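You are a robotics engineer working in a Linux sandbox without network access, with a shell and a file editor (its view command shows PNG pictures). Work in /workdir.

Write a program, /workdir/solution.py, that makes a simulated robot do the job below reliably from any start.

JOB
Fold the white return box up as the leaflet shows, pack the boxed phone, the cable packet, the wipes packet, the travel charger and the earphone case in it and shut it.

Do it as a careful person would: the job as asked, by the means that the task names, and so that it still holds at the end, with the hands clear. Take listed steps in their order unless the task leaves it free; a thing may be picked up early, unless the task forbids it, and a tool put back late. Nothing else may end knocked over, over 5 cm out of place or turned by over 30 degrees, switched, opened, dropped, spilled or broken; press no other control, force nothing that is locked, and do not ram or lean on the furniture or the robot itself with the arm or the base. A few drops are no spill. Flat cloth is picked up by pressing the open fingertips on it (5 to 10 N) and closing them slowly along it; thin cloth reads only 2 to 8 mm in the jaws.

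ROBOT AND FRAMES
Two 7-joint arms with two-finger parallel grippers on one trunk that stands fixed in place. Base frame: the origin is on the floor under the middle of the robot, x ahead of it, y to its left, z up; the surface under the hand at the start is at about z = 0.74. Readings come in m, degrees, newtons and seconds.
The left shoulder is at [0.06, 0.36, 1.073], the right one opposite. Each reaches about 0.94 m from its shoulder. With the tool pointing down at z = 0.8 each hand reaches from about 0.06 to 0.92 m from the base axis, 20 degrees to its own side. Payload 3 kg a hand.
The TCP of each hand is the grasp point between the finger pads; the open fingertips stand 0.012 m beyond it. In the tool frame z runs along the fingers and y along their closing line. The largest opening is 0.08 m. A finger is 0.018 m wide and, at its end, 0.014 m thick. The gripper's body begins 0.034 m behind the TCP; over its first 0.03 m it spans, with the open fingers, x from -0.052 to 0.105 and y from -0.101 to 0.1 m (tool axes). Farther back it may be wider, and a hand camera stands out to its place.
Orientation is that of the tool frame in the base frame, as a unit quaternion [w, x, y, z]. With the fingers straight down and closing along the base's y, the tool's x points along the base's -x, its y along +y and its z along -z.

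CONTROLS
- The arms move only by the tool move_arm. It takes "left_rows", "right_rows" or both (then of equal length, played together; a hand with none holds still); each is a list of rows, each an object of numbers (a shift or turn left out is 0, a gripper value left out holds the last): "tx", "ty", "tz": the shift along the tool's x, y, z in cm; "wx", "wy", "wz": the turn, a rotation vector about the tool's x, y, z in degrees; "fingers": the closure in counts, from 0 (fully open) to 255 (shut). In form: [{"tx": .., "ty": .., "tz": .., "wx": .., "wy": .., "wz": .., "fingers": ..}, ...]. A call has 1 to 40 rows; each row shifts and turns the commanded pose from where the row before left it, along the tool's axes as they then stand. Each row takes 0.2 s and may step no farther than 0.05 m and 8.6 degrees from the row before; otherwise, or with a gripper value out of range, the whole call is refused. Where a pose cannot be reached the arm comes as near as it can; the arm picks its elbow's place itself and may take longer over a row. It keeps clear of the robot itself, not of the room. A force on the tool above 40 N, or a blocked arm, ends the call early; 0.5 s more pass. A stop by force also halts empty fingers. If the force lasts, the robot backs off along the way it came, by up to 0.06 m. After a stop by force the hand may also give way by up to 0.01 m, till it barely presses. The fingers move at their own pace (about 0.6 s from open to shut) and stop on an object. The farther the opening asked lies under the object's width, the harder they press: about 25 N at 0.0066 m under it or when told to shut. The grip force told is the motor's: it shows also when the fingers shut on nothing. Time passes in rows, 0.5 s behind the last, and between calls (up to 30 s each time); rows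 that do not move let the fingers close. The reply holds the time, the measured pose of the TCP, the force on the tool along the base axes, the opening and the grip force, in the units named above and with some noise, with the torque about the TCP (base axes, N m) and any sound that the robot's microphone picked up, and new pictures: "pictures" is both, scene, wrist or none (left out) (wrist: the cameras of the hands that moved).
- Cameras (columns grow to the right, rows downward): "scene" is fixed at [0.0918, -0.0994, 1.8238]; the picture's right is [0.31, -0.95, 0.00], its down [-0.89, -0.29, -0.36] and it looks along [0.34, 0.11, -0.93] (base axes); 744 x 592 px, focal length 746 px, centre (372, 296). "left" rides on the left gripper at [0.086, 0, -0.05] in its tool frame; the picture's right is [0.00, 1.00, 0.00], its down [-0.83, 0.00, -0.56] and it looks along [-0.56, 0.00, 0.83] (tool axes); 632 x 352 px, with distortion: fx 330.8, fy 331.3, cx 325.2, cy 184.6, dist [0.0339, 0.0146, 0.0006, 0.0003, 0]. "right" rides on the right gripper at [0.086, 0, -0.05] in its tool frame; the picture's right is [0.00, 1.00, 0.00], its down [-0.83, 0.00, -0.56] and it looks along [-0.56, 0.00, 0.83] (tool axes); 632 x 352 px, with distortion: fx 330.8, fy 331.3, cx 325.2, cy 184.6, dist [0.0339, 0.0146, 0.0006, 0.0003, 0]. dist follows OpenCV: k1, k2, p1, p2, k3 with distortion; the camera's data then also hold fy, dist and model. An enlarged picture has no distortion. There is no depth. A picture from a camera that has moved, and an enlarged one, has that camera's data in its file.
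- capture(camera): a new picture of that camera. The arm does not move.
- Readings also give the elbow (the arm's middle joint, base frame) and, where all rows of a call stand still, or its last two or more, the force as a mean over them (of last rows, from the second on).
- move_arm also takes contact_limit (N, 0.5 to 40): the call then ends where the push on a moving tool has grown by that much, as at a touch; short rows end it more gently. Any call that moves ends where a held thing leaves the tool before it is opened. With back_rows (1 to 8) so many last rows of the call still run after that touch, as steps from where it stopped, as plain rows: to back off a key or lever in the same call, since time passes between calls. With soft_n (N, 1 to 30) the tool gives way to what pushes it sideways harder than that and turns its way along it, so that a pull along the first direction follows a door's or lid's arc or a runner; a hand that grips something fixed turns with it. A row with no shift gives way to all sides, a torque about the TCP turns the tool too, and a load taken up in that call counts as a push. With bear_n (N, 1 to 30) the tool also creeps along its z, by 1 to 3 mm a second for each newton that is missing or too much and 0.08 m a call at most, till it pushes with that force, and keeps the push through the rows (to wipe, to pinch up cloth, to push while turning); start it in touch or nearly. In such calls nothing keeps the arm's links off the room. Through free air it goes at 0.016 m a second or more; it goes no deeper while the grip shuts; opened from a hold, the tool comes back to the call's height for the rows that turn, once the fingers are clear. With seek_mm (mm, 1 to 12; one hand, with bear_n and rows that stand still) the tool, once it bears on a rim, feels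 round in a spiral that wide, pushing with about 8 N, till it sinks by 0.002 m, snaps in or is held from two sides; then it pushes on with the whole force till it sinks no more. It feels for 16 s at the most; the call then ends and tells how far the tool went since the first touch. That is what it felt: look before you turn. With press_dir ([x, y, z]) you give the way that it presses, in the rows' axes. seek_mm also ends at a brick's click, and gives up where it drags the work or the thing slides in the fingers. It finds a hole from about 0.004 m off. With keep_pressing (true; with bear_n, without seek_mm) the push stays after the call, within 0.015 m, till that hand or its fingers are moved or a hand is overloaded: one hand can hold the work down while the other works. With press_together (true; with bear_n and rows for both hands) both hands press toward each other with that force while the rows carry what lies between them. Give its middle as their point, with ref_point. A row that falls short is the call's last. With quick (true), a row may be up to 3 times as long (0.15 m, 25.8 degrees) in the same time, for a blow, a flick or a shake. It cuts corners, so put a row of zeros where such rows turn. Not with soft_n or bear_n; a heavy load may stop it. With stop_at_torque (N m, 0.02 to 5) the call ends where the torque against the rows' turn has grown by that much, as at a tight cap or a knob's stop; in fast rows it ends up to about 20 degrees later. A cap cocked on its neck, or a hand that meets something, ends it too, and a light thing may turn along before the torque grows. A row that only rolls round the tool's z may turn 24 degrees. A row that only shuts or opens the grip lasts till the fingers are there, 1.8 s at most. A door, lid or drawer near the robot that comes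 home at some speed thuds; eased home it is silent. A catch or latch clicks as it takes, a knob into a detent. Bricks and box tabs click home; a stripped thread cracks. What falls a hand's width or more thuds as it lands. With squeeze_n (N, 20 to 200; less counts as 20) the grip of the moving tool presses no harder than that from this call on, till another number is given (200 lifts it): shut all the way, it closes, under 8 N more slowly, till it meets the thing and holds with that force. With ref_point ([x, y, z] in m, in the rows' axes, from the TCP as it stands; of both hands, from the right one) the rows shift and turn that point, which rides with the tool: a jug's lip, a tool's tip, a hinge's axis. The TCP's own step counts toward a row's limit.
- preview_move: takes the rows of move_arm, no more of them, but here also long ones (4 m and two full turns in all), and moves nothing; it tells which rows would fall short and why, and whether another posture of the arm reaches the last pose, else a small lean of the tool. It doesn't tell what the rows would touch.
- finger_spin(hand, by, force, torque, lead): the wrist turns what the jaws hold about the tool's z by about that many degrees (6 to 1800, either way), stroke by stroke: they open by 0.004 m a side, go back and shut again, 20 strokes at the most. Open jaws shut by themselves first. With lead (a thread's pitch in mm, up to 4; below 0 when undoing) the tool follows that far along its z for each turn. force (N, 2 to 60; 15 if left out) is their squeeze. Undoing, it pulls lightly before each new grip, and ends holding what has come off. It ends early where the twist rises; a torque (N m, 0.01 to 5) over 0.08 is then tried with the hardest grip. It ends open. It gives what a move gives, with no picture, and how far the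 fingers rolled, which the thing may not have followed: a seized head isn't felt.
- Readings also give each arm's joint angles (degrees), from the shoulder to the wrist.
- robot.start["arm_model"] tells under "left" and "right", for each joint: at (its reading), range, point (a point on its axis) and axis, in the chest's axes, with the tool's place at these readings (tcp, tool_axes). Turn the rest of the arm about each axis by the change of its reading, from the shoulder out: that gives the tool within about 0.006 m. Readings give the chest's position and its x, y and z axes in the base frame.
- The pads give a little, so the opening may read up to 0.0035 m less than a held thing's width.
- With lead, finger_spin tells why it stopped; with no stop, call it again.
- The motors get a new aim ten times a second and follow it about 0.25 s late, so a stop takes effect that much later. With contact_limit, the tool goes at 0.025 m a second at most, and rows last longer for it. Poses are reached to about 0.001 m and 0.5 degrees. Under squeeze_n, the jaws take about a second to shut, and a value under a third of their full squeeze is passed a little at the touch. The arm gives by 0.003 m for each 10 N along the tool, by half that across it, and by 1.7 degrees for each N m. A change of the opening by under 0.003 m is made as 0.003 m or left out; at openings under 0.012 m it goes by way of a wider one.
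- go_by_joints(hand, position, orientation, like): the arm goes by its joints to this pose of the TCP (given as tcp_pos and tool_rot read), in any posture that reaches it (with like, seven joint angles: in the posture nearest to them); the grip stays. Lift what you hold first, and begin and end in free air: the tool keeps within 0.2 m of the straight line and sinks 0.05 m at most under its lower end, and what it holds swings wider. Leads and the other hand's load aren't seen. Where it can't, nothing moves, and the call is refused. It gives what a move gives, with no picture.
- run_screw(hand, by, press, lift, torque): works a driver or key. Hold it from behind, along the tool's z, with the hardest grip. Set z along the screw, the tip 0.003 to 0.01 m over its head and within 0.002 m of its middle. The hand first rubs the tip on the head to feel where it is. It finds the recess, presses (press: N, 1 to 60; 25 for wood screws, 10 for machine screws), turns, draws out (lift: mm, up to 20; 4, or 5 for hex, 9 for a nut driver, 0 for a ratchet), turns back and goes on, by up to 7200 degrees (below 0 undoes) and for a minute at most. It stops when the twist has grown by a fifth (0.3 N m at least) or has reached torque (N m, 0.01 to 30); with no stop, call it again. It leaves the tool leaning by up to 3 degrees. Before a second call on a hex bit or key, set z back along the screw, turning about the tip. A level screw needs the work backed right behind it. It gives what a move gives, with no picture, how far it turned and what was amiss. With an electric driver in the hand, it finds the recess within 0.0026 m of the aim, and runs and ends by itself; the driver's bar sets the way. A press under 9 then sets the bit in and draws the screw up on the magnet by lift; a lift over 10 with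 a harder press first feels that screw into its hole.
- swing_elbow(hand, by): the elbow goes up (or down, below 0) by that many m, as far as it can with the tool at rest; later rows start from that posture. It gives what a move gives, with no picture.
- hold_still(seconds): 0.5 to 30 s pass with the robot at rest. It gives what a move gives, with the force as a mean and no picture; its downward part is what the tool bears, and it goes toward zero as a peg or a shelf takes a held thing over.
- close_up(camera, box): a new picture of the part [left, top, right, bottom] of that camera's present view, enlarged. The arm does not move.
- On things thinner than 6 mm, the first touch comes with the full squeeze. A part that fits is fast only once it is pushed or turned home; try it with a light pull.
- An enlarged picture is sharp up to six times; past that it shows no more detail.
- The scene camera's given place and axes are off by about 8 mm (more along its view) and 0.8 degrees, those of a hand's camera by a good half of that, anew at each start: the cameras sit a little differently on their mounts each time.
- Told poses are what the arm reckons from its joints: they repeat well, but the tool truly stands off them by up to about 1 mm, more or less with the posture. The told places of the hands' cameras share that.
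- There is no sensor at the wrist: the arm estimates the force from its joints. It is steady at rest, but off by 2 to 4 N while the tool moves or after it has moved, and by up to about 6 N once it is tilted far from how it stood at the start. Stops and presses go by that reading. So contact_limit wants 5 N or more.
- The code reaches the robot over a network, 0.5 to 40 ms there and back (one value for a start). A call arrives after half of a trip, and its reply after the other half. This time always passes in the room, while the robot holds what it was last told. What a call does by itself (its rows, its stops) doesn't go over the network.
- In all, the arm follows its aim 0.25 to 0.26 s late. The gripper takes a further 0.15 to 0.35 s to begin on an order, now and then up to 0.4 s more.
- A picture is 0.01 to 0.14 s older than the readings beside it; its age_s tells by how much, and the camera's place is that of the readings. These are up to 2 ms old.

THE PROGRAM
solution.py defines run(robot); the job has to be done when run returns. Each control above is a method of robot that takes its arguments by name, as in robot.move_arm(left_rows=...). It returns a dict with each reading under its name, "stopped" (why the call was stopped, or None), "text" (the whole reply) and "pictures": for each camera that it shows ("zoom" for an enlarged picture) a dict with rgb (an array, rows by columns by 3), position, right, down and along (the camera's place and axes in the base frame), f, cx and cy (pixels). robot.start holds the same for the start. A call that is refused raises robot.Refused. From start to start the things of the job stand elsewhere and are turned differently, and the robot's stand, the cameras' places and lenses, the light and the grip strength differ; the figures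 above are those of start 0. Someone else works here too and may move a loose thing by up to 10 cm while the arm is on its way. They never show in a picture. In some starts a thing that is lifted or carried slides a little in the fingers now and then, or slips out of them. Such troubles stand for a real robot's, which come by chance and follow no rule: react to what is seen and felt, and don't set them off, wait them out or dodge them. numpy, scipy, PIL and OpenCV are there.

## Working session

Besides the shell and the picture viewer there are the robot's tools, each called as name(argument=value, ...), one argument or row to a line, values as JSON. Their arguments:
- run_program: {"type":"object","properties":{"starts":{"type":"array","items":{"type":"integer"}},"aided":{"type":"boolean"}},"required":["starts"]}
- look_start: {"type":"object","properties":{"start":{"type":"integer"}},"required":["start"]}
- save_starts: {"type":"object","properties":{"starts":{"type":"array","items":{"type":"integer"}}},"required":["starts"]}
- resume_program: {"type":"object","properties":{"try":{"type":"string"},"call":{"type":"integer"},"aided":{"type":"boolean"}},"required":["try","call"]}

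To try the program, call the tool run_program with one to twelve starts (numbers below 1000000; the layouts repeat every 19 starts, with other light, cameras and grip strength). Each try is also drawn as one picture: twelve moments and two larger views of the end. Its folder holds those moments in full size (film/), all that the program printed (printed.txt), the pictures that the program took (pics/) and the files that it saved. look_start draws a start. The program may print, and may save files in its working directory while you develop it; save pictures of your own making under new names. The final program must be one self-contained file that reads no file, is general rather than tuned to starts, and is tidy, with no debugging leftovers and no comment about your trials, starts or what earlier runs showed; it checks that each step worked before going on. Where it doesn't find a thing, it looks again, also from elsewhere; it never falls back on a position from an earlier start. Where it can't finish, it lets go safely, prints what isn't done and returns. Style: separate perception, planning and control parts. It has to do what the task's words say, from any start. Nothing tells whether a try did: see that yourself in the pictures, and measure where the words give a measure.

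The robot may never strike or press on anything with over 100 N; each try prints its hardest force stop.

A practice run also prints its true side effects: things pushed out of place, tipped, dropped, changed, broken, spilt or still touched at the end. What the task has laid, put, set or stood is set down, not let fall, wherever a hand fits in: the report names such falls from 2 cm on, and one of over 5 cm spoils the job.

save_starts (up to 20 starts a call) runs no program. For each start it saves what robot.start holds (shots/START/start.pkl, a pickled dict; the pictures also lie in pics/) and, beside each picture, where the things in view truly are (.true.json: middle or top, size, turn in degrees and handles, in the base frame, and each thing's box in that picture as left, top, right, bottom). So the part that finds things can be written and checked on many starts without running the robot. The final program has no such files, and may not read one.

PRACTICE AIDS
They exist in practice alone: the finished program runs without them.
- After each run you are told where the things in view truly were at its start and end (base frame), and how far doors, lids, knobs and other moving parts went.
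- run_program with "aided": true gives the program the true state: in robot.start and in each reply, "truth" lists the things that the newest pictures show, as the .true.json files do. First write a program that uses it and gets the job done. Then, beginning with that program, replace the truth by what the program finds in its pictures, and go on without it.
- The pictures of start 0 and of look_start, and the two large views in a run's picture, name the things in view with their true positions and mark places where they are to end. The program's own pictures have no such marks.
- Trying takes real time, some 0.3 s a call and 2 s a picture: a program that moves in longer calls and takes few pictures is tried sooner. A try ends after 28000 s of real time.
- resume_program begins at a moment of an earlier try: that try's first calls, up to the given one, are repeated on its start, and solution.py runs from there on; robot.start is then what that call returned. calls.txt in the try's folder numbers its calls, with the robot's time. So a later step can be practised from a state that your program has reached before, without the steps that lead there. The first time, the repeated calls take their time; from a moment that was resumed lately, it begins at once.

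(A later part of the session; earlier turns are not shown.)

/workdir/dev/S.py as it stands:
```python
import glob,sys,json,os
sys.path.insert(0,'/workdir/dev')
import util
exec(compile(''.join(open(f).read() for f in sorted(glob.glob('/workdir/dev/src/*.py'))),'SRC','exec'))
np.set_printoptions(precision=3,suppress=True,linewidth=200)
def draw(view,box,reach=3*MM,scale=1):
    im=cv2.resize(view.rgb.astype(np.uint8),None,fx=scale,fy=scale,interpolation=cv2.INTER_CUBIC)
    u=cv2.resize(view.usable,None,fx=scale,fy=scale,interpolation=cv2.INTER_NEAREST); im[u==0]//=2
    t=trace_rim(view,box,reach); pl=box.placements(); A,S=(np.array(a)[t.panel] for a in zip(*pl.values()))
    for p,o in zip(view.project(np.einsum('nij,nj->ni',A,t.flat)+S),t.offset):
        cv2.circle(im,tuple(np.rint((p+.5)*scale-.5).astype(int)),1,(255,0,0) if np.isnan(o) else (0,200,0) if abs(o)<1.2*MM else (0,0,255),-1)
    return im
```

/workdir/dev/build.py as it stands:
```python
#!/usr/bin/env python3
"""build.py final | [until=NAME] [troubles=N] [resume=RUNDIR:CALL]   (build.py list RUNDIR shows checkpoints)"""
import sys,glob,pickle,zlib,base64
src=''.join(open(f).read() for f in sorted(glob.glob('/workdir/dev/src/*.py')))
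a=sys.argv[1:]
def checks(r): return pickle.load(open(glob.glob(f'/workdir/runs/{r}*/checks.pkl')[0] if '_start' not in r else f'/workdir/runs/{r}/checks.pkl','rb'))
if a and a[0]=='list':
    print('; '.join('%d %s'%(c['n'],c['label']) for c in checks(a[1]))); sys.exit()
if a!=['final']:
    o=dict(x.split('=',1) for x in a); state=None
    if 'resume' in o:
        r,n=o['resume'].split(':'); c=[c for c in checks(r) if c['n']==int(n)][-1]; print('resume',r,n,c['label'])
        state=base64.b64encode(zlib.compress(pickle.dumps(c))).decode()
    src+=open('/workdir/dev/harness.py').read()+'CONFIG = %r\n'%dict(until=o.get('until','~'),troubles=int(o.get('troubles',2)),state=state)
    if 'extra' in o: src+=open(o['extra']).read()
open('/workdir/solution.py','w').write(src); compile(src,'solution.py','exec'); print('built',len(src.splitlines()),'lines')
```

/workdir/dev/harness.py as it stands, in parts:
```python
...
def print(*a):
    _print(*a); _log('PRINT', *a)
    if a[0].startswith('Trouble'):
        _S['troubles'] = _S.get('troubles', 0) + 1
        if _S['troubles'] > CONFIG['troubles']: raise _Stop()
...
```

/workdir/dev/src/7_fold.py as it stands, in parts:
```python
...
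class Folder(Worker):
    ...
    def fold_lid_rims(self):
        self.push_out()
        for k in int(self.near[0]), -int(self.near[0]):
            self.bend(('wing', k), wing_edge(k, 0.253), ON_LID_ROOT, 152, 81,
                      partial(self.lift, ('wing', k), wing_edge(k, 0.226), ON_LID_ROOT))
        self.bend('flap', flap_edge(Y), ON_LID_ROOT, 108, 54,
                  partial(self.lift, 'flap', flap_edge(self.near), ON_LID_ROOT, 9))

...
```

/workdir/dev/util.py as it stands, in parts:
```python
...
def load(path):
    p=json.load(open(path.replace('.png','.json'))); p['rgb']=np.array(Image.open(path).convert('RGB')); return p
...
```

```bash
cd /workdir
python3 - <<'EOF'
import sys,glob,pickle; sys.path.insert(0,'/workdir/dev')
for d in sorted(glob.glob('/workdir/runs/07[13]_start*')+glob.glob('/workdir/runs/065_start*')):
    cs=pickle.load(open(d+'/checks.pkl','rb'))
    out=[]
    for lab in ('STEP fold the front ears in','STEP fold the back ears in','STEP shut the box','shutting the lid'):
        c=[c for c in cs if c['label']==lab]
        if not c: continue
        t=c[0]['truth']; g=lambda n:t.get('white return box '+n,{}).get('now',0)
        out.append('%.1f %.1f'%(g('left side'),g('right side')))
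    if len(out)==4:
        th=[]
        for n in ('boxed phone','cable packet','travel charger','earphone case'):
            import numpy as np
            b=t['white return box']; p=np.array(t[n]['centre'])-np.array(b['centre']); a=np.radians(b['yaw'])
            th.append('%.0f'%(1000*(p[0]*np.cos(a)+p[1]*np.sin(a))))
        print(d[-12:],' | '.join(out),' wings %.1f %.1f'%(g('left lid wing'),g('right lid wing')),th)
EOF
grep -E "bend" runs/071_start55/moves.txt | grep -E "fold_lid_rims" | grep move_arm | sed 's/q\[[^]]*\]//g' | cut -c1-200 | tail -22
```

```text
s/065_start1 86.8 88.6 | 88.7 88.8 | 89.1 89.1 | 89.1 89.1  wings 87.2 88.2 ['-21', '51', '70', '-68']
/065_start10 86.6 88.7 | 85.9 88.8 | 90.6 89.1 | 90.5 89.1  wings 86.7 88.4 ['-23', '47', '70', '-69']
/065_start11 85.9 89.1 | 86.4 86.3 | 89.4 89.5 | 89.4 89.5  wings 87.8 88.0 ['-24', '48', '72', '-68']
/065_start13 86.7 88.5 | 88.7 88.7 | 89.6 89.0 | 89.6 89.0  wings 87.1 88.4 ['-24', '49', '71', '-69']
/065_start15 86.5 88.2 | 88.7 88.7 | 89.2 89.1 | 89.1 89.1  wings 86.3 88.1 ['-22', '48', '70', '-69']
/065_start16 86.0 88.6 | 85.1 88.7 | 89.0 89.4 | 89.0 89.3  wings 86.2 88.2 ['-23', '48', '71', '-69']
/065_start18 86.1 88.8 | 86.2 87.1 | 89.0 89.9 | 89.0 89.9  wings 85.9 87.7 ['-25', '46', '71', '-71']
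s/065_start8 86.3 88.5 | 88.8 88.8 | 89.0 89.0 | 89.0 89.0  wings 86.7 88.2 ['-25', '46', '71', '-70']
/071_start19 86.8 89.2 | 88.8 88.8 | 89.9 89.3 | 89.9 89.2  wings 87.6 87.5 ['-23', '48', '72', '-67']
/071_start27 86.4 88.5 | 88.7 85.3 | 89.0 89.0 | 89.0 89.0  wings 88.4 88.0 ['-21', '49', '69', '-66']
/071_start38 86.6 89.0 | 88.8 85.5 | 89.0 91.1 | 89.0 91.1  wings 85.4 88.8 ['-22', '49', '73', '-68']
/071_start39 86.5 88.6 | 87.7 88.7 | 90.0 89.0 | 90.0 89.0  wings 87.6 87.7 ['-21', '50', '72', '-67']
/071_start43 88.4 86.6 | 84.8 84.1 | 89.7 89.0 | 89.7 89.0  wings 88.4 86.0 ['-21', '50', '73', '-68']
/071_start48 86.1 88.4 | 84.0 85.4 | 91.1 89.0 | 91.0 89.0  wings 87.7 88.0 ['-23', '48', '70', '-69']
/071_start49 86.0 88.1 | 83.5 84.3 | 89.0 89.0 | 89.0 89.0  wings 86.1 87.5 ['-20', '49', '71', '-69']
/071_start51 86.7 88.3 | 88.8 88.8 | 89.0 89.2 | 89.0 89.2  wings 86.2 88.7 ['-23', '46', '70', '-69']
/071_start53 86.5 89.3 | 86.0 86.0 | 89.0 89.9 | 89.0 89.8  wings 87.2 89.0 ['-23', '49', '73', '-66']
/071_start54 86.0 88.6 | 83.8 85.4 | 90.1 89.0 | 90.1 89.0  wings 88.1 88.1 ['-22', '49', '71', '-67']
/071_start55 86.4 88.8 | 83.9 85.5 | 89.0 89.8 | 89.0 89.7  wings 87.3 89.8 ['-23', '49', '70', '-67']
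/071_start56 86.1 88.4 | 88.8 88.8 | 89.0 89.0 | 89.0 89.0  wings 86.7 87.6 ['-24', '46', '73', '-67']
390 t587.9 move_arm fold_lid_rims>bend>lift H[2 1 22] T[-0.1 -0.1 0.4] | r [-102.0 225.7 15.5] F[-3 0 2] w80.0   
391 t589.0 move_arm fold_lid_rims>bend>lift H[2 1 22] T[-0.1 -0.1 0.4] | r [-100.4 226.1 15.4] F[-8 -2 1] w80.0   
392 t590.1 move_arm fold_lid_rims>bend>lift H[3 1 22] T[-0.1 -0.1 0.3] | r [-100.2 226.4 15.4] F[-14 -2 -0] w80.0   
393 t596.3 move_arm fold_lid_rims>bend>lift H[2 1 21] T[-0.2 -0.1 0.2] | r [-109.6 225.9 66.6] F[-1 0 0] w79.7   
394 t597.4 move_arm fold_lid_rims>bend>lift>watch>visit>travel>rise H[3 1 22] T[-0.2 -0.0 0.2] | r [-109.0 225.9 117.9] F[-1 0 -0] w79.7   
398 t602.3 move_arm fold_lid_rims>bend>lift H[3 1 22] T[-0.1 -0.1 0.2] | r [-110.2 225.6 34.3] F[-2 -0 -0] w79.7   
399 t603.6 move_arm fold_lid_rims>bend>lift H[3 1 22] T[-0.2 -0.0 0.2] | r [-110.5 225.7 15.6] F[1 -1 6] w79.0   
400 t606.6 move_arm fold_lid_rims>bend>lift H[3 1 23] T[-0.1 -0.0 0.2] | r [-102.1 225.9 15.4] F[-4 1 4] w80.0   
401 t607.7 move_arm fold_lid_rims>bend>lift H[3 1 22] T[-0.1 -0.0 0.2] | r [-100.6 225.9 15.5] F[-8 -0 3] w80.0   
402 t608.8 move_arm fold_lid_rims>bend>lift H[3 1 22] T[-0.2 -0.0 0.1] | r [-100.1 226.0 17.1] F[-14 0 2] w80.0   
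403 t614.8 move_arm fold_lid_rims>bend>lift H[3 3 22] T[-0.2 -0.1 0.2] | r [-109.4 226.3 64.5] F[-2 -1 -1] w79.7   
404 t615.9 move_arm fold_lid_rims>bend>lift>watch>visit>travel>rise H[3 1 22] T[-0.2 -0.0 0.2] | r [-109.8 226.1 118.3] F[-2 0 0] w79.7   
408 t620.6 move_arm fold_lid_rims>bend H[3 1 22] T[-0.2 -0.1 0.2] | r [-107.1 253.2 21.7] F[-1 1 0] w79.7   
409 t624.3 move_arm fold_lid_rims>bend H[3 1 22] T[-0.1 -0.0 0.1] | r [-27.8 252.7 33.7] F[-2 -0 4] w80.0   
411 t632.7 move_arm fold_lid_rims>bend H[3 1 22] T[-0.1 -0.0 0.1] | r [-85.2 253.0 80.6] F[-0 -1 0] w79.7   
412 t633.7 move_arm fold_lid_rims>bend>watch>visit>travel>rise H[3 2 22] T[-0.2 -0.0 0.2] | r [-84.7 253.1 103.7] F[-2 -1 0] w79.7   
415 t636.7 move_arm fold_lid_rims>bend>approach>travel>swing H[3 1 22] T[-0.1 -0.0 0.1] | r [0.7 290.5 180.0] F[-1 0 0] w39.7   
417 t638.8 move_arm fold_lid_rims>bend H[3 1 23] T[-0.2 -0.0 0.1] | r [-0.2 346.9 19.2] F[-1 -0 1] w39.7   
418 t642.5 move_arm fold_lid_rims>bend H[4 1 22] T[-0.2 -0.0 0.1] | r [-0.3 289.4 47.7] F[-0 3 1] w39.7   
420 t650.8 move_arm fold_lid_rims>bend H[3 1 22] T[-0.2 -0.1 0.2] | r [-0.1 325.2 80.0] F[-1 -0 -0] w39.7   
421 t651.7 move_arm fold_lid_rims>bend>watch>visit>travel>rise H[3 1 22] T[-0.2 -0.0 0.2] | r [0.1 324.8 104.4] F[-2 -0 -0] w39.7   
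422 t652.9 move_arm fold_lid_rims>bend>watch>visit>travel>swing H[3 1 23] T[-0.2 -0.0 0.1] | r [0.5 324.8 104.7] F[-2 -1 -0] w79.7   
```

```bash
cd /workdir; sed -i "s/wing_edge(k, 0.253), ON_LID_ROOT, 152, 81,/wing_edge(k, 0.253), ON_LID_ROOT, 157, 85,/" dev/src/7_fold.py; python3 dev/build.py final; cp solution.py dev/final_v3.py; diff dev/final_v2.py solution.py; (for s in 0 14 2; do timeout 250 python3 dev/fake.py $s 2>&1 | tail -3 & done; wait); cmp solution.py dev/final_v3.py && echo ok
```

```text
built 2303 lines
1903c1903
<             self.bend(('wing', k), wing_edge(k, 0.253), ON_LID_ROOT, 152, 81,
---
>             self.bend(('wing', k), wing_edge(k, 0.253), ON_LID_ROOT, 157, 85,
START 2 [ 0.382 -0.582  0.526] [0.84 0.03 7.  ] box [ 0.57 -0.01] 4.0 work [ 0.568 -0.035  0.   ]
   park wipes packet right [  0.61  -0.27 -14.  ] -> [  0.61  -0.3  -14.  ] lean 0
   end t=776 calls=530 pics=98 cpu=23
START 14 [ 0.298 -0.614  0.494] [ 0.75 -0.04 -4.  ] box [ 0.55 -0.05] 170.0 work [  0.502   0.035 180.   ]
   park cable packet left [   0.58    0.28 -122.  ] -> [   0.58    0.33 -122.  ] lean 0
   end t=767 calls=526 pics=98 cpu=31
   park earphone case right [  0.35  -0.42 111.  ] -> [  0.42  -0.38 180.  ] lean 30
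   slow pack the earphone case 69
   end t=851 calls=588 pics=106 cpu=135
ok
```

run_program(
  starts=[204,230,231,233,235,236,237,239,240,242,244,245],
)

```text
start 204: the program ran to its end; ended at 960 s after 622 calls; force stops 1, the hardest at 40 N; side effects: none; picture: runs/079_start204/film.png
truly, at the start (base frame, m): white return box middle [0.55, -0.051, 0.741], turned 170.0 degrees; boxed phone middle [0.409, 0.349, 0.748], turned 2.0 degrees; white return box inside top [0.549, -0.053, 0.743], turned 170.0 degrees; cable packet middle [0.583, 0.285, 0.75], turned -122.0 degrees; wipes packet middle [0.39, -0.412, 0.749], turned -21.0 degrees; travel charger middle [0.553, -0.462, 0.751], turned -19.0 degrees; earphone case middle [0.377, -0.539, 0.751], turned 52.0 degrees; white return box lid flap middle [0.496, -0.356, 0.741], turned to 0.0 degrees (shut 90.0, open 0.0); white return box lid middle [0.513, -0.259, 0.741], turned to 0.0 degrees (shut 90.0, open 0.0); white return box right lid wing middle [0.397, -0.242, 0.741], turned to 0.0 degrees (shut 90.0, open 0.0); white return box left lid wing middle [0.628, -0.283, 0.741], turned to 0.0 degrees (shut 90.0, open 0.0); white return box back wall middle [0.531, -0.158, 0.741], turned to -0.0 degrees (shut 90.0, open 0.0); white return box right back ear middle [0.405, -0.135, 0.741], turned to 0.0 degrees (shut 90.0, open 0.0); white return box inner wall middle [0.579, 0.114, 0.741], turned to -0.0 degrees (shut 90.0, open 0.0); white return box wall top middle [0.574, 0.085, 0.741], turned to -0.0 degrees (shut 90.0, open 0.0); white return box front wall middle [0.569, 0.055, 0.741], turned to -0.0 degrees (shut 90.0, open 0.0)
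truly, at the end (base frame, m): white return box inside top [0.496, -0.078, 0.743], turned -151.0 degrees; white return box right back ear middle [0.47, -0.18, 0.768], turned to 89.6 degrees (shut 90.0, open 0.0); white return box back wall middle [0.535, -0.148, 0.768], turned to 89.8 degrees (shut 90.0, open 0.0); white return box right lid wing middle [0.412, -0.126, 0.771], turned to 90.1 degrees (shut 90.0, open 0.0); white return box right side middle [0.406, -0.126, 0.768], turned to 89.5 degrees (shut 90.0, open 0.0); white return box lid middle [0.498, -0.081, 0.791], turned to 92.7 degrees (shut 90.0, open 0.0)
truly, parts that move: white return box lid flap turns from 90 (shut) to 0 (open) degrees: 0 at the start, 0 to 104.8 on the way, 87.4 at the end; white return box lid turns from 90 (shut) to 0 (open) degrees: 0 at the start, -0.1 to 92.7 on the way, 92.7 at the end; white return box right lid wing turns from 90 (shut) to 0 (open) degrees: 0 at the start, 0 to 153.4 on the way, 90.1 at the end; white return box left lid wing turns from 90 (shut) to 0 (open) degrees: 0 at the start, 0 to 153.3 on the way, 90.1 at the end; white return box back wall turns from 90 (shut) to 0 (open) degrees: -0 at the start, -1.5 to 90.5 on the way, 89.8 at the end; white return box right back ear turns from 90 (shut) to 0 (open) degrees: 0 at the start, -50.6 to 153.5 on the way, 89.6 at the end; white return box inner wall turns from 90 (shut) to 0 (open) degrees: -0 at the start, -0 to 120.9 on the way, 93.9 at the end; white return box wall top turns from 90 (shut) to 0 (open) degrees: -0 at the start, -0 to 86.9 on the way, 85.3 at the end
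Trouble folding the side: the left hand stopped: stopped in row 12 (right hand): the force on the tool passed its limit at 40 N (the readings are from after the stop); the commanded pose is now the measured one.
Trouble packing the travel charger: the right hand stopped: stopped in row 7 (right hand): the held thing left the tool; the commanded pose is now the measured one.
Trouble packing the cable packet: the cable packet did not come down.
The box is folded, packed and shut.

start 230: the program ran to its end; ended at 894 s after 576 calls; force stops 0; side effects: none; picture: runs/079_start230/film.png
truly, at the start (base frame, m): white return box middle [0.573, -0.007, 0.741], turned 4.0 degrees; boxed phone middle [0.816, 0.343, 0.748], turned -33.0 degrees; white return box inside top [0.572, -0.005, 0.743], turned 4.0 degrees; cable packet middle [0.504, 0.4, 0.75], turned 13.0 degrees; wipes packet middle [0.612, -0.268, 0.749], turned -14.0 degrees; travel charger middle [0.509, -0.461, 0.751], turned 161.0 degrees; earphone case middle [0.779, -0.36, 0.751], turned -122.0 degrees; white return box inner wall middle [0.585, -0.174, 0.741], turned to -0.0 degrees (shut 90.0, open 0.0); white return box lid middle [0.557, 0.204, 0.741], turned to 0.0 degrees (shut 90.0, open 0.0); white return box wall top middle [0.582, -0.144, 0.741], turned to -0.0 degrees (shut 90.0, open 0.0); white return box lid flap middle [0.55, 0.302, 0.741], turned to 0.0 degrees (shut 90.0, open 0.0); white return box front wall middle [0.58, -0.115, 0.741], turned to -0.0 degrees (shut 90.0, open 0.0); white return box left lid wing middle [0.44, 0.199, 0.741], turned to 0.0 degrees (shut 90.0, open 0.0); white return box back wall middle [0.565, 0.101, 0.741], turned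 to -0.0 degrees (shut 90.0, open 0.0); white return box right lid wing middle [0.674, 0.216, 0.741], turned to 0.0 degrees (shut 90.0, open 0.0); white return box right front ear middle [0.708, -0.105, 0.741], turned to -0.0 degrees (shut 90.0, open 0.0)
truly, at the end (base frame, m): white return box middle [0.576, -0.041, 0.741], turned 0.0 degrees; boxed phone middle [0.557, 0.003, 0.751], turned 180.0 degrees; white return box inside top [0.576, -0.039, 0.743], turned 0.0 degrees; cable packet middle [0.626, -0.066, 0.753], turned 180.0 degrees; wipes packet middle [0.555, -0.077, 0.752], turned 90.0 degrees; travel charger middle [0.648, -0.021, 0.754], turned 92.0 degrees; earphone case middle [0.507, -0.057, 0.754], turned -91.0 degrees; white return box wall top middle [0.575, -0.12, 0.795], turned to 86.4 degrees (shut 90.0, open 0.0)
truly, parts that move: white return box inner wall turns from 90 (shut) to 0 (open) degrees: -0 at the start, -0 to 124.7 on the way, 92.8 at the end; white return box lid turns from 90 (shut) to 0 (open) degrees: 0 at the start, -0.1 to 93.6 on the way, 93.6 at the end; white return box wall top turns from 90 (shut) to 0 (open) degrees: -0 at the start, -0.7 to 86.8 on the way, 86.4 at the end; white return box lid flap turns from 90 (shut) to 0 (open) degrees: 0 at the start, -0.1 to 103.6 on the way, 86.3 at the end; white return box front wall turns from 90 (shut) to 0 (open) degrees: -0 at the start, -0.1 to 91.2 on the way, 89.5 at the end; white return box left lid wing turns from 90 (shut) to 0 (open) degrees: 0 at the start, 0 to 156.4 on the way, 91.9 at the end; white return box back wall turns from 90 (shut) to 0 (open) degrees: -0 at the start, -1.1 to 90.5 on the way, 88.5 at the end; white return box right lid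 wing turns from 90 (shut) to 0 (open) degrees: 0 at the start, 0 to 152.7 on the way, 89.7 at the end
The box is folded, packed and shut.

start 231: the program ran to its end; ended at 987 s after 627 calls; force stops 0; side effects: none; picture: runs/079_start231/film.png
truly, at the start (base frame, m): white return box middle [0.659, 0.028, 0.741], turned -175.0 degrees; boxed phone middle [0.47, 0.34, 0.748], turned 66.0 degrees; white return box inside top [0.659, 0.027, 0.743], turned -175.0 degrees; cable packet middle [0.443, 0.12, 0.75], turned 137.0 degrees; wipes packet middle [0.667, -0.501, 0.749], turned 50.0 degrees; travel charger middle [0.496, -0.298, 0.751], turned -125.0 degrees; earphone case middle [0.484, -0.466, 0.751], turned -98.0 degrees; white return box right front ear middle [0.522, 0.125, 0.741], turned to -0.0 degrees (shut 90.0, open 0.0); white return box right side middle [0.531, 0.018, 0.741], turned to 0.0 degrees (shut 90.0, open 0.0); white return box lid flap middle [0.684, -0.28, 0.741], turned to 0.0 degrees (shut 90.0, open 0.0); white return box front wall middle [0.65, 0.136, 0.741], turned to -0.0 degrees (shut 90.0, open 0.0); white return box right lid wing middle [0.559, -0.195, 0.741], turned to 0.0 degrees (shut 90.0, open 0.0); white return box wall top middle [0.647, 0.166, 0.741], turned to -0.0 degrees (shut 90.0, open 0.0); white return box inner wall middle [0.645, 0.195, 0.741], turned to -0.0 degrees (shut 90.0, open 0.0); white return box lid middle [0.676, -0.182, 0.741], turned to 0.0 degrees (shut 90.0, open 0.0); white return box right back ear middle [0.54, -0.089, 0.741], turned to 0.0 degrees (shut 90.0, open 0.0)
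truly, at the end (base frame, m): white return box wall top middle [0.577, 0.116, 0.795], turned to 86.1 degrees (shut 90.0, open 0.0)
truly, parts that move: white return box right front ear turns from 90 (shut) to 0 (open) degrees: -0 at the start, -41 to 153.6 on the way, 89.6 at the end; white return box right side turns from 90 (shut) to 0 (open) degrees: 0 at the start, 0 to 151.7 on the way, 89.6 at the end; white return box lid flap turns from 90 (shut) to 0 (open) degrees: 0 at the start, 0 to 105 on the way, 85.9 at the end; white return box front wall turns from 90 (shut) to 0 (open) degrees: -0 at the start, -0 to 90.9 on the way, 89.5 at the end; white return box right lid wing turns from 90 (shut) to 0 (open) degrees: 0 at the start, 0 to 155 on the way, 91.1 at the end; white return box wall top turns from 90 (shut) to 0 (open) degrees: -0 at the start, -0 to 86.6 on the way, 86.1 at the end; white return box inner wall turns from 90 (shut) to 0 (open) degrees: -0 at the start, -0 to 121.2 on the way, 93.1 at the end; white return box lid turns from 90 (shut) to 0 (open) degrees: 0 at the start, -0.1 to 93.9 on the way, 93.9 at the end
Trouble making room: the fingers did not close on the travel charger.
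The box is folded, packed and shut.

start 233: the program ran to its end; ended at 981 s after 644 calls; force stops 4, the hardest at 40 N; side effects: none; picture: runs/079_start233/film.png
truly, at the start (base frame, m): white return box middle [0.607, -0.047, 0.741], turned 20.0 degrees; boxed phone middle [0.537, 0.422, 0.748], turned 122.0 degrees; white return box inside top [0.606, -0.046, 0.743], turned 20.0 degrees; cable packet middle [0.886, 0.354, 0.75], turned -106.0 degrees; wipes packet middle [0.795, -0.247, 0.749], turned 48.0 degrees; travel charger middle [0.667, -0.439, 0.751], turned -106.0 degrees; earphone case middle [0.67, -0.363, 0.751], turned -140.0 degrees; white return box inner wall middle [0.664, -0.205, 0.741], turned to -0.0 degrees (shut 90.0, open 0.0); white return box wall top middle [0.654, -0.177, 0.741], turned to -0.0 degrees (shut 90.0, open 0.0); white return box left front ear middle [0.523, -0.192, 0.741], turned to -0.0 degrees (shut 90.0, open 0.0); white return box front wall middle [0.644, -0.149, 0.741], turned to -0.0 degrees (shut 90.0, open 0.0); white return box lid flap middle [0.501, 0.244, 0.741], turned to 0.0 degrees (shut 90.0, open 0.0); white return box right lid wing middle [0.644, 0.195, 0.741], turned to 0.0 degrees (shut 90.0, open 0.0); white return box lid middle [0.534, 0.151, 0.741], turned to -0.0 degrees (shut 90.0, open 0.0); white return box left side middle [0.486, -0.091, 0.741], turned to 0.0 degrees (shut 90.0, open 0.0); white return box right front ear middle [0.764, -0.104, 0.741], turned to -0.0 degrees (shut 90.0, open 0.0)
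truly, at the end (base frame, m): white return box middle [0.625, -0.039, 0.741], turned 3.0 degrees; boxed phone middle [0.601, 0.006, 0.751], turned -177.0 degrees; white return box inside top [0.625, -0.037, 0.743], turned 3.0 degrees; cable packet middle [0.676, -0.059, 0.753], turned -177.0 degrees; wipes packet middle [0.607, -0.077, 0.752], turned 93.0 degrees; travel charger middle [0.695, -0.013, 0.754], turned -87.0 degrees; earphone case middle [0.557, -0.058, 0.754], turned -87.0 degrees
truly, parts that move: white return box inner wall turns from 90 (shut) to 0 (open) degrees: -0 at the start, -0 to 120.6 on the way, 94 at the end; white return box wall top turns from 90 (shut) to 0 (open) degrees: -0 at the start, -0 to 86.6 on the way, 85.2 at the end; white return box left front ear turns from 90 (shut) to 0 (open) degrees: -0 at the start, -42.2 to 154.9 on the way, 89.6 at the end; white return box front wall turns from 90 (shut) to 0 (open) degrees: -0 at the start, -0 to 91 on the way, 89.5 at the end; white return box lid flap turns from 90 (shut) to 0 (open) degrees: 0 at the start, 0 to 104.4 on the way, 85.5 at the end; white return box right lid wing turns from 90 (shut) to 0 (open) degrees: 0 at the start, 0 to 155.1 on the way, 91 at the end; white return box lid turns from 90 (shut) to 0 (open) degrees: -0 at the start, -0.1 to 94.3 on the way, 94.3 at the end; white return box left side turns from 90 (shut) to 0 (open) degrees: 0 at the start, 0 to 152 on the way, 89.8 at the end
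Trouble folding the side: the right hand stopped: stopped in row 7 (left hand): the force on the tool passed its limit at 40 N (the readings are from after the stop); the commanded pose is now the measured one.
Trouble folding the side: the right hand stopped: stopped in row 13 (left hand): the force on the tool passed its limit at 40 N (the readings are from after the stop); the commanded pose is now the measured one.
Trouble folding the side: the right hand stopped: stopped in row 13 (left hand): the force on the tool passed its limit at 40 N (the readings are from after the stop); the commanded pose is now the measured one.
Trouble folding the side: the right hand stopped: stopped in row 15 (left hand): the force on the tool passed its limit at 40 N (the readings are from after the stop); the commanded pose is now the measured one.
The box is folded, packed and shut.

start 235: the program ran to its end; ended at 939 s after 601 calls; force stops 1, the hardest at 40 N; side effects: none; picture: runs/079_start235/film.png
truly, at the start (base frame, m): white return box middle [0.617, -0.097, 0.741], turned 163.0 degrees; boxed phone middle [0.515, 0.273, 0.748], turned -48.0 degrees; white return box inside top [0.617, -0.099, 0.743], turned 163.0 degrees; cable packet middle [0.71, 0.261, 0.75], turned 173.0 degrees; wipes packet middle [0.556, -0.524, 0.749], turned 81.0 degrees; travel charger middle [0.454, -0.46, 0.751], turned 85.0 degrees; earphone case middle [0.453, -0.599, 0.751], turned -152.0 degrees; white return box right front ear middle [0.526, 0.043, 0.741], turned to -0.0 degrees (shut 90.0, open 0.0); white return box right lid wing middle [0.442, -0.268, 0.741], turned to 0.0 degrees (shut 90.0, open 0.0); white return box lid flap middle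 [0.527, -0.393, 0.741], turned to 0.0 degrees (shut 90.0, open 0.0); white return box right side middle [0.494, -0.06, 0.741], turned to 0.0 degrees (shut 90.0, open 0.0); white return box lid middle [0.555, -0.299, 0.741], turned to 0.0 degrees (shut 90.0, open 0.0); white return box front wall middle [0.649, 0.006, 0.741], turned to -0.0 degrees (shut 90.0, open 0.0); white return box wall top middle [0.657, 0.035, 0.741], turned to -0.0 degrees (shut 90.0, open 0.0); white return box inner wall middle [0.666, 0.063, 0.741], turned to -0.0 degrees (shut 90.0, open 0.0); white return box right back ear middle [0.463, -0.163, 0.741], turned to 0.0 degrees (shut 90.0, open 0.0)
truly, at the end (base frame, m): white return box wall top middle [0.581, 0.111, 0.795], turned to 86.3 degrees (shut 90.0, open 0.0)
truly, parts that move: white return box right front ear turns from 90 (shut) to 0 (open) degrees: -0 at the start, -46.3 to 153.9 on the way, 89.6 at the end; white return box right lid wing turns from 90 (shut) to 0 (open) degrees: 0 at the start, 0 to 154.7 on the way, 91 at the end; white return box lid flap turns from 90 (shut) to 0 (open) degrees: 0 at the start, 0 to 104.3 on the way, 85.7 at the end; white return box right side turns from 90 (shut) to 0 (open) degrees: 0 at the start, 0 to 153.2 on the way, 89.6 at the end; white return box lid turns from 90 (shut) to 0 (open) degrees: 0 at the start, -0.1 to 94.1 on the way, 94.1 at the end; white return box front wall turns from 90 (shut) to 0 (open) degrees: -0 at the start, -0 to 91 on the way, 89.5 at the end; white return box wall top turns from 90 (shut) to 0 (open) degrees: -0 at the start, -0 to 86.9 on the way, 86.3 at the end; white return box inner wall turns from 90 (shut) to 0 (open) degrees: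 -0 at the start, -0 to 122.8 on the way, 92.9 at the end
Trouble folding the side: the left hand stopped: stopped in row 7 (right hand): the force on the tool passed its limit at 40 N (the readings are from after the stop); the commanded pose is now the measured one.
The box is folded, packed and shut.

start 236: the program ran to its end; ended at 962 s after 587 calls; force stops 1, the hardest at 40 N; side effects: none; picture: runs/079_start236/film.png
truly, at the start (base frame, m): white return box middle [0.502, -0.014, 0.741], turned 177.0 degrees; boxed phone middle [0.452, 0.429, 0.748], turned -30.0 degrees; white return box inside top [0.502, -0.015, 0.743], turned 177.0 degrees; cable packet middle [0.37, 0.25, 0.75], turned -161.0 degrees; wipes packet middle [0.507, -0.411, 0.749], turned -101.0 degrees; travel charger middle [0.595, -0.471, 0.751], turned -32.0 degrees; earphone case middle [0.358, -0.402, 0.751], turned -89.0 degrees; white return box left front ear middle [0.636, 0.086, 0.741], turned to -0.0 degrees (shut 90.0, open 0.0); white return box lid flap middle [0.484, -0.323, 0.741], turned to 0.0 degrees (shut 90.0, open 0.0); white return box inner wall middle [0.512, 0.153, 0.741], turned to -0.0 degrees (shut 90.0, open 0.0); white return box wall top middle [0.51, 0.124, 0.741], turned to -0.0 degrees (shut 90.0, open 0.0); white return box front wall middle [0.509, 0.094, 0.741], turned to -0.0 degrees (shut 90.0, open 0.0); white return box lid middle [0.49, -0.225, 0.741], turned to 0.0 degrees (shut 90.0, open 0.0); white return box left side middle [0.63, -0.021, 0.741], turned to 0.0 degrees (shut 90.0, open 0.0); white return box left lid wing middle [0.607, -0.235, 0.741], turned to 0.0 degrees (shut 90.0, open 0.0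); white return box right lid wing middle [0.372, -0.221, 0.741], turned to 0.0 degrees (shut 90.0, open 0.0)
truly, at the end (base frame, m): white return box wall top middle [0.534, 0.116, 0.795], turned to 86.1 degrees (shut 90.0, open 0.0); white return box front wall middle [0.534, 0.12, 0.768], turned to 89.5 degrees (shut 90.0, open 0.0); white return box inner wall middle [0.533, 0.112, 0.769], turned to 93.1 degrees (shut 90.0, open 0.0)
truly, parts that move: white return box left front ear turns from 90 (shut) to 0 (open) degrees: -0 at the start, -27.8 to 154.4 on the way, 89.6 at the end; white return box lid flap turns from 90 (shut) to 0 (open) degrees: 0 at the start, 0 to 105.5 on the way, 87.4 at the end; white return box inner wall turns from 90 (shut) to 0 (open) degrees: -0 at the start, -0 to 121 on the way, 93.1 at the end; white return box wall top turns from 90 (shut) to 0 (open) degrees: -0 at the start, -0.2 to 86.5 on the way, 86.1 at the end; white return box front wall turns from 90 (shut) to 0 (open) degrees: -0 at the start, -0 to 90.8 on the way, 89.5 at the end; white return box lid turns from 90 (shut) to 0 (open) degrees: 0 at the start, -0.1 to 92.7 on the way, 92.7 at the end; white return box left side turns from 90 (shut) to 0 (open) degrees: 0 at the start, 0 to 148.1 on the way, 89.5 at the end; white return box left lid wing turns from 90 (shut) to 0 (open) degrees: 0 at the start, 0 to 154.5 on the way, 90.8 at the end
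Trouble folding the side: the left hand stopped: stopped in row 9 (right hand): the force on the tool passed its limit at 40 N (the readings are from after the stop); the commanded pose is now the measured one.
The box is folded, packed and shut.

start 237: the program ran to its end; ended at 1920 s after 1494 calls; force stops 50, the hardest at 42 N; side effects: none; picture: runs/079_start237/film.png
truly, at the start (base frame, m): white return box middle [0.499, -0.012, 0.741], turned -157.0 degrees; boxed phone middle [0.463, 0.325, 0.748], turned 149.0 degrees; white return box inside top [0.5, -0.013, 0.743], turned -157.0 degrees; cable packet middle [0.72, 0.128, 0.75], turned 174.0 degrees; wipes packet middle [0.487, -0.516, 0.749], turned 110.0 degrees; travel charger middle [0.363, -0.34, 0.751], turned 20.0 degrees; earphone case middle [0.656, -0.532, 0.751], turned 131.0 degrees; white return box right lid wing middle [0.474, -0.255, 0.741], turned to 0.0 degrees (shut 90.0, open 0.0); white return box left side middle [0.617, 0.038, 0.741], turned to 0.0 degrees (shut 90.0, open 0.0); white return box right back ear middle [0.423, -0.161, 0.741], turned to 0.0 degrees (shut 90.0, open 0.0); white return box left back ear middle [0.659, -0.061, 0.741], turned to 0.0 degrees (shut 90.0, open 0.0); white return box left front ear middle [0.576, 0.137, 0.741], turned to -0.0 degrees (shut 90.0, open 0.0); white return box lid flap middle [0.619, -0.297, 0.741], turned to 0.0 degrees (shut 90.0, open 0.0); white return box lid middle [0.581, -0.207, 0.741], turned to 0.0 degrees (shut 90.0, open 0.0); white return box back wall middle [0.541, -0.112, 0.741], turned to -0.0 degrees (shut 90.0, open 0.0); white return box front wall middle [0.457, 0.088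, 0.741], turned to -0.0 degrees (shut 90.0, open 0.0)
truly, at the end (base frame, m): white return box middle [0.523, 0.042, 0.741], turned -179.0 degrees; boxed phone middle [0.461, 0.291, 0.748], turned 155.0 degrees; white return box inside top [0.523, 0.041, 0.743], turned -179.0 degrees; cable packet middle [0.656, 0.3, 0.75], turned 174.0 degrees; wipes packet middle [0.487, -0.516, 0.749], turned 110.0 degrees; travel charger middle [0.363, -0.34, 0.751], turned 20.0 degrees; earphone case middle [0.656, -0.532, 0.751], turned 131.0 degrees; white return box lid flap middle [0.528, -0.267, 0.741], turned to 0.0 degrees (shut 90.0, open 0.0); white return box inner wall middle [0.521, 0.21, 0.742], turned to 0.0 degrees (shut 90.0, open 0.0); white return box right front ear middle [0.448, 0.12, 0.77], turned to 89.5 degrees (shut 90.0, open 0.0); white return box right lid wing middle [0.409, -0.174, 0.742], turned to 0.1 degrees (shut 90.0, open 0.0); white return box wall top middle [0.521, 0.181, 0.742], turned to -0.0 degrees (shut 90.0, open 0.0); white return box lid middle [0.526, -0.169, 0.742], turned to -0.0 degrees (shut 90.0, open 0.0)
truly, parts that move: white return box right lid wing turns from 90 (shut) to 0 (open) degrees: 0 at the start, 0 to 0.2 on the way, 0.1 at the end; white return box left side turns from 90 (shut) to 0 (open) degrees: 0 at the start, 0 to 147.5 on the way, 82.9 at the end; white return box right back ear turns from 90 (shut) to 0 (open) degrees: 0 at the start, -47.8 to 0.1 on the way, -19.4 at the end; white return box left back ear turns from 90 (shut) to 0 (open) degrees: 0 at the start, -26.9 to 0.1 on the way, -9.5 at the end; white return box left front ear turns from 90 (shut) to 0 (open) degrees: -0 at the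 start, -26.6 to 154.4 on the way, 90.2 at the end; white return box lid flap turns from 90 (shut) to 0 (open) degrees: 0 at the start, 0 to 0 on the way, 0 at the end; white return box lid turns from 90 (shut) to 0 (open) degrees: 0 at the start, -0.1 to 0.1 on the way, -0 at the end; white return box back wall turns from 90 (shut) to 0 (open) degrees: -0 at the start, -0.1 to 0.2 on the way, 0 at the end
 row 4 (left hand): the force on the tool passed its limit at 41 N (the readings are from after the stop); the commanded pose is now the measured one.
Trouble folding the inner: the left hand stopped: stopped in row 4 (left hand): the force on the tool passed its limit at 41 N (the readings are from after the stop); the commanded pose is now the measured one.
Trouble folding the inner: the left hand stopped: stopped in row 4 (left hand): the force on the tool passed its limit at 41 N (the readings are from after the stop); the commanded pose is now the measured one.
Trouble folding the inner: the left hand stopped: stopped in row 2 (left hand): the force on the tool passed its limit at 40 N (the readings are from after the stop); the commanded pose is now the measured one.
Trouble folding the front: no success in folding the inner.
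Trouble folding the inner: the left hand stopped: stopped in row 4 (left hand): the force on the tool passed its limit at 41 N (the readings are from after the stop); the commanded pose is now the measured one.
Trouble folding the inner: the left hand stopped: stopped in row 4 (left hand): the force on the tool passed its limit at 41 N (the readings are from after the stop); the commanded pose is now the measured one.
Trouble folding the inner: the left hand stopped: stopped in row 4 (left hand): the force on the tool passed its limit at 41 N (the readings are from after the stop); the commanded pose is now the measured one.
Trouble folding the inner: the left hand stopped: stopped in row 4 (left hand): the force on the tool passed its limit at 41 N (the readings are from after the stop); the commanded pose is now the measured one.
Trouble folding the inner: the left hand stopped: stopped in row 4 (left hand): the force on the tool passed its limit at 41 N (the readings are from after the stop); the commanded pose is now the measured one.
Trouble folding the inner: the left hand stopped: stopped in row 4 (left hand): the force on the tool passed its limit at 41 N (the readings are from after the stop); the commanded pose is now the measured one.
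Trouble folding the front: no success in folding the inner.
Stopped: no success in folding the front. Not done: raise the front wall; roll the front wall over and lock it; fold the back ears in; raise the back wall and the lid; fold the lid's wings and flap; pack the wipes packet; pack the earphone case; pack the travel charger; pack the cable packet; pack the boxed phone; shut the box.

start 239: the program ran to its end; ended at 935 s after 590 calls; force stops 1, the hardest at 40 N; side effects: none; picture: runs/079_start239/film.png
truly, at the start (base frame, m): white return box middle [0.616, -0.077, 0.741], turned -176.0 degrees; boxed phone middle [0.53, 0.256, 0.748], turned 130.0 degrees; white return box inside top [0.616, -0.079, 0.743], turned -176.0 degrees; cable packet middle [0.654, 0.289, 0.75], turned -129.0 degrees; wipes packet middle [0.818, -0.408, 0.749], turned 137.0 degrees; travel charger middle [0.734, -0.466, 0.751], turned 2.0 degrees; earphone case middle [0.632, -0.5, 0.751], turned -98.0 degrees; white return box right lid wing middle [0.515, -0.3, 0.741], turned to 0.0 degrees (shut 90.0, open 0.0); white return box right front ear middle [0.48, 0.02, 0.741], turned to -0.0 degrees (shut 90.0, open 0.0); white return box lid flap middle [0.639, -0.386, 0.741], turned to 0.0 degrees (shut 90.0, open 0.0); white return box lid middle [0.632, -0.288, 0.741], turned to 0.0 degrees (shut 90.0, open 0.0); white return box right back ear middle [0.496, -0.194, 0.741], turned to 0.0 degrees (shut 90.0, open 0.0); white return box right side middle [0.488, -0.087, 0.741], turned to 0.0 degrees (shut 90.0, open 0.0); white return box back wall middle [0.624, -0.185, 0.741], turned to -0.0 degrees (shut 90.0, open 0.0); white return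 box wall top middle [0.605, 0.061, 0.741], turned to -0.0 degrees (shut 90.0, open 0.0); white return box inner wall middle [0.603, 0.09, 0.741], turned to -0.0 degrees (shut 90.0, open 0.0)
truly, at the end (base frame, m): white return box wall top middle [0.614, 0.12, 0.795], turned to 86.3 degrees (shut 90.0, open 0.0)
truly, parts that move: white return box right lid wing turns from 90 (shut) to 0 (open) degrees: 0 at the start, 0 to 155.2 on the way, 91.3 at the end; white return box right front ear turns from 90 (shut) to 0 (open) degrees: -0 at the start, -18.4 to 156.2 on the way, 89.6 at the end; white return box lid flap turns from 90 (shut) to 0 (open) degrees: 0 at the start, 0 to 101.8 on the way, 87.6 at the end; white return box lid turns from 90 (shut) to 0 (open) degrees: 0 at the start, -0.1 to 92.6 on the way, 92.6 at the end; white return box right back ear turns from 90 (shut) to 0 (open) degrees: 0 at the start, -44.7 to 153.3 on the way, 89.6 at the end; white return box right side turns from 90 (shut) to 0 (open) degrees: 0 at the start, 0 to 152.7 on the way, 89.5 at the end; white return box back wall turns from 90 (shut) to 0 (open) degrees: -0 at the start, -1.6 to 90.5 on the way, 89.9 at the end; white return box wall top turns from 90 (shut) to 0 (open) degrees: -0 at the start, -0 to 86.7 on the way, 86.3 at the end
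Trouble folding the wing: the left hand stopped: stopped in row 2 (left hand): the force on the tool passed its limit at 40 N (the readings are from after the stop); the commanded pose is now the measured one.
The box is folded, packed and shut.

start 240: the program ran to its end; ended at 1063 s after 709 calls; force stops 3, the hardest at 40 N; side effects: none; picture: runs/079_start240/film.png
truly, at the start (base frame, m): white return box middle [0.514, -0.162, 0.741], turned 159.0 degrees; boxed phone middle [0.388, 0.224, 0.748], turned -41.0 degrees; white return box inside top [0.514, -0.164, 0.743], turned 159.0 degrees; cable packet middle [0.629, 0.165, 0.75], turned -21.0 degrees; wipes packet middle [0.397, -0.552, 0.749], turned -153.0 degrees; travel charger middle [0.718, -0.523, 0.751], turned -114.0 degrees; earphone case middle [0.663, -0.368, 0.751], turned -171.0 degrees; white return box inner wall middle [0.574, -0.005, 0.741], turned to -0.0 degrees (shut 90.0, open 0.0); white return box wall top middle [0.564, -0.033, 0.741], turned to -0.0 degrees (shut 90.0, open 0.0); white return box front wall middle [0.553, -0.061, 0.741], turned to -0.0 degrees (shut 90.0, open 0.0); white return box left lid wing middle [0.548, -0.404, 0.741], turned to 0.0 degrees (shut 90.0, open 0.0); white return box lid middle [0.439, -0.359, 0.741], turned to 0.0 degrees (shut 90.0, open 0.0); white return box lid flap middle [0.404, -0.451, 0.741], turned to 0.0 degrees (shut 90.0, open 0.0); white return box right front ear middle [0.433, -0.016, 0.741], turned to -0.0 degrees (shut 90.0, open 0.0); white return box left back ear middle [0.596, -0.308, 0.741], turned to 0.0 degrees (shut 90.0, open 0.0); white return box left front ear middle [0.672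, -0.107, 0.741], turned to -0.0 degrees (shut 90.0, open 0.0)
truly, at the end (base frame, m): white return box wall top middle [0.529, 0.115, 0.795], turned to 85.3 degrees (shut 90.0, open 0.0); white return box front wall middle [0.529, 0.119, 0.768], turned to 89.5 degrees (shut 90.0, open 0.0); white return box inner wall middle [0.528, 0.112, 0.769], turned to 93.9 degrees (shut 90.0, open 0.0); white return box lid flap middle [0.528, 0.107, 0.767], turned to 85.5 degrees (shut 90.0, open 0.0)
truly, parts that move: white return box inner wall turns from 90 (shut) to 0 (open) degrees: -0 at the start, -0 to 120.8 on the way, 93.9 at the end; white return box wall top turns from 90 (shut) to 0 (open) degrees: -0 at the start, -0 to 86.2 on the way, 85.3 at the end; white return box front wall turns from 90 (shut) to 0 (open) degrees: -0 at the start, -0 to 90.8 on the way, 89.5 at the end; white return box left lid wing turns from 90 (shut) to 0 (open) degrees: 0 at the start, 0 to 153.2 on the way, 89.7 at the end; white return box lid turns from 90 (shut) to 0 (open) degrees: 0 at the start, -0.2 to 94.3 on the way, 94.3 at the end; white return box lid flap turns from 90 (shut) to 0 (open) degrees: 0 at the start, 0 to 104.8 on the way, 85.5 at the end; white return box right front ear turns from 90 (shut) to 0 (open) degrees: -0 at the start, -46.6 to 156.5 on the way, 89.6 at the end; white return box left back ear turns from 90 (shut) to 0 (open) degrees: 0 at the start, -28 to 154.3 on the way, 89.6 at the end
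Trouble folding the side: the left hand stopped: stopped in row 14 (right hand): the force on the tool passed its limit at 40 N (the readings are from after the stop); the commanded pose is now the measured one.
Trouble folding the side: the left hand stopped: stopped in row 12 (right hand): the force on the tool passed its limit at 40 N (the readings are from after the stop); the commanded pose is now the measured one.
Trouble folding the side: the left hand stopped: stopped in row 8 (right hand): the force on the tool passed its limit at 40 N (the readings are from after the stop); the commanded pose is now the measured one.
Trouble packing the cable packet: the left hand stopped: stopped in row 5 (left hand): the held thing left the tool; the commanded pose is now the measured one.
The box is folded, packed and shut.

start 242: the program ran to its end; ended at 976 s after 622 calls; force stops 2, the hardest at 40 N; side effects: none; picture: runs/079_start242/film.png
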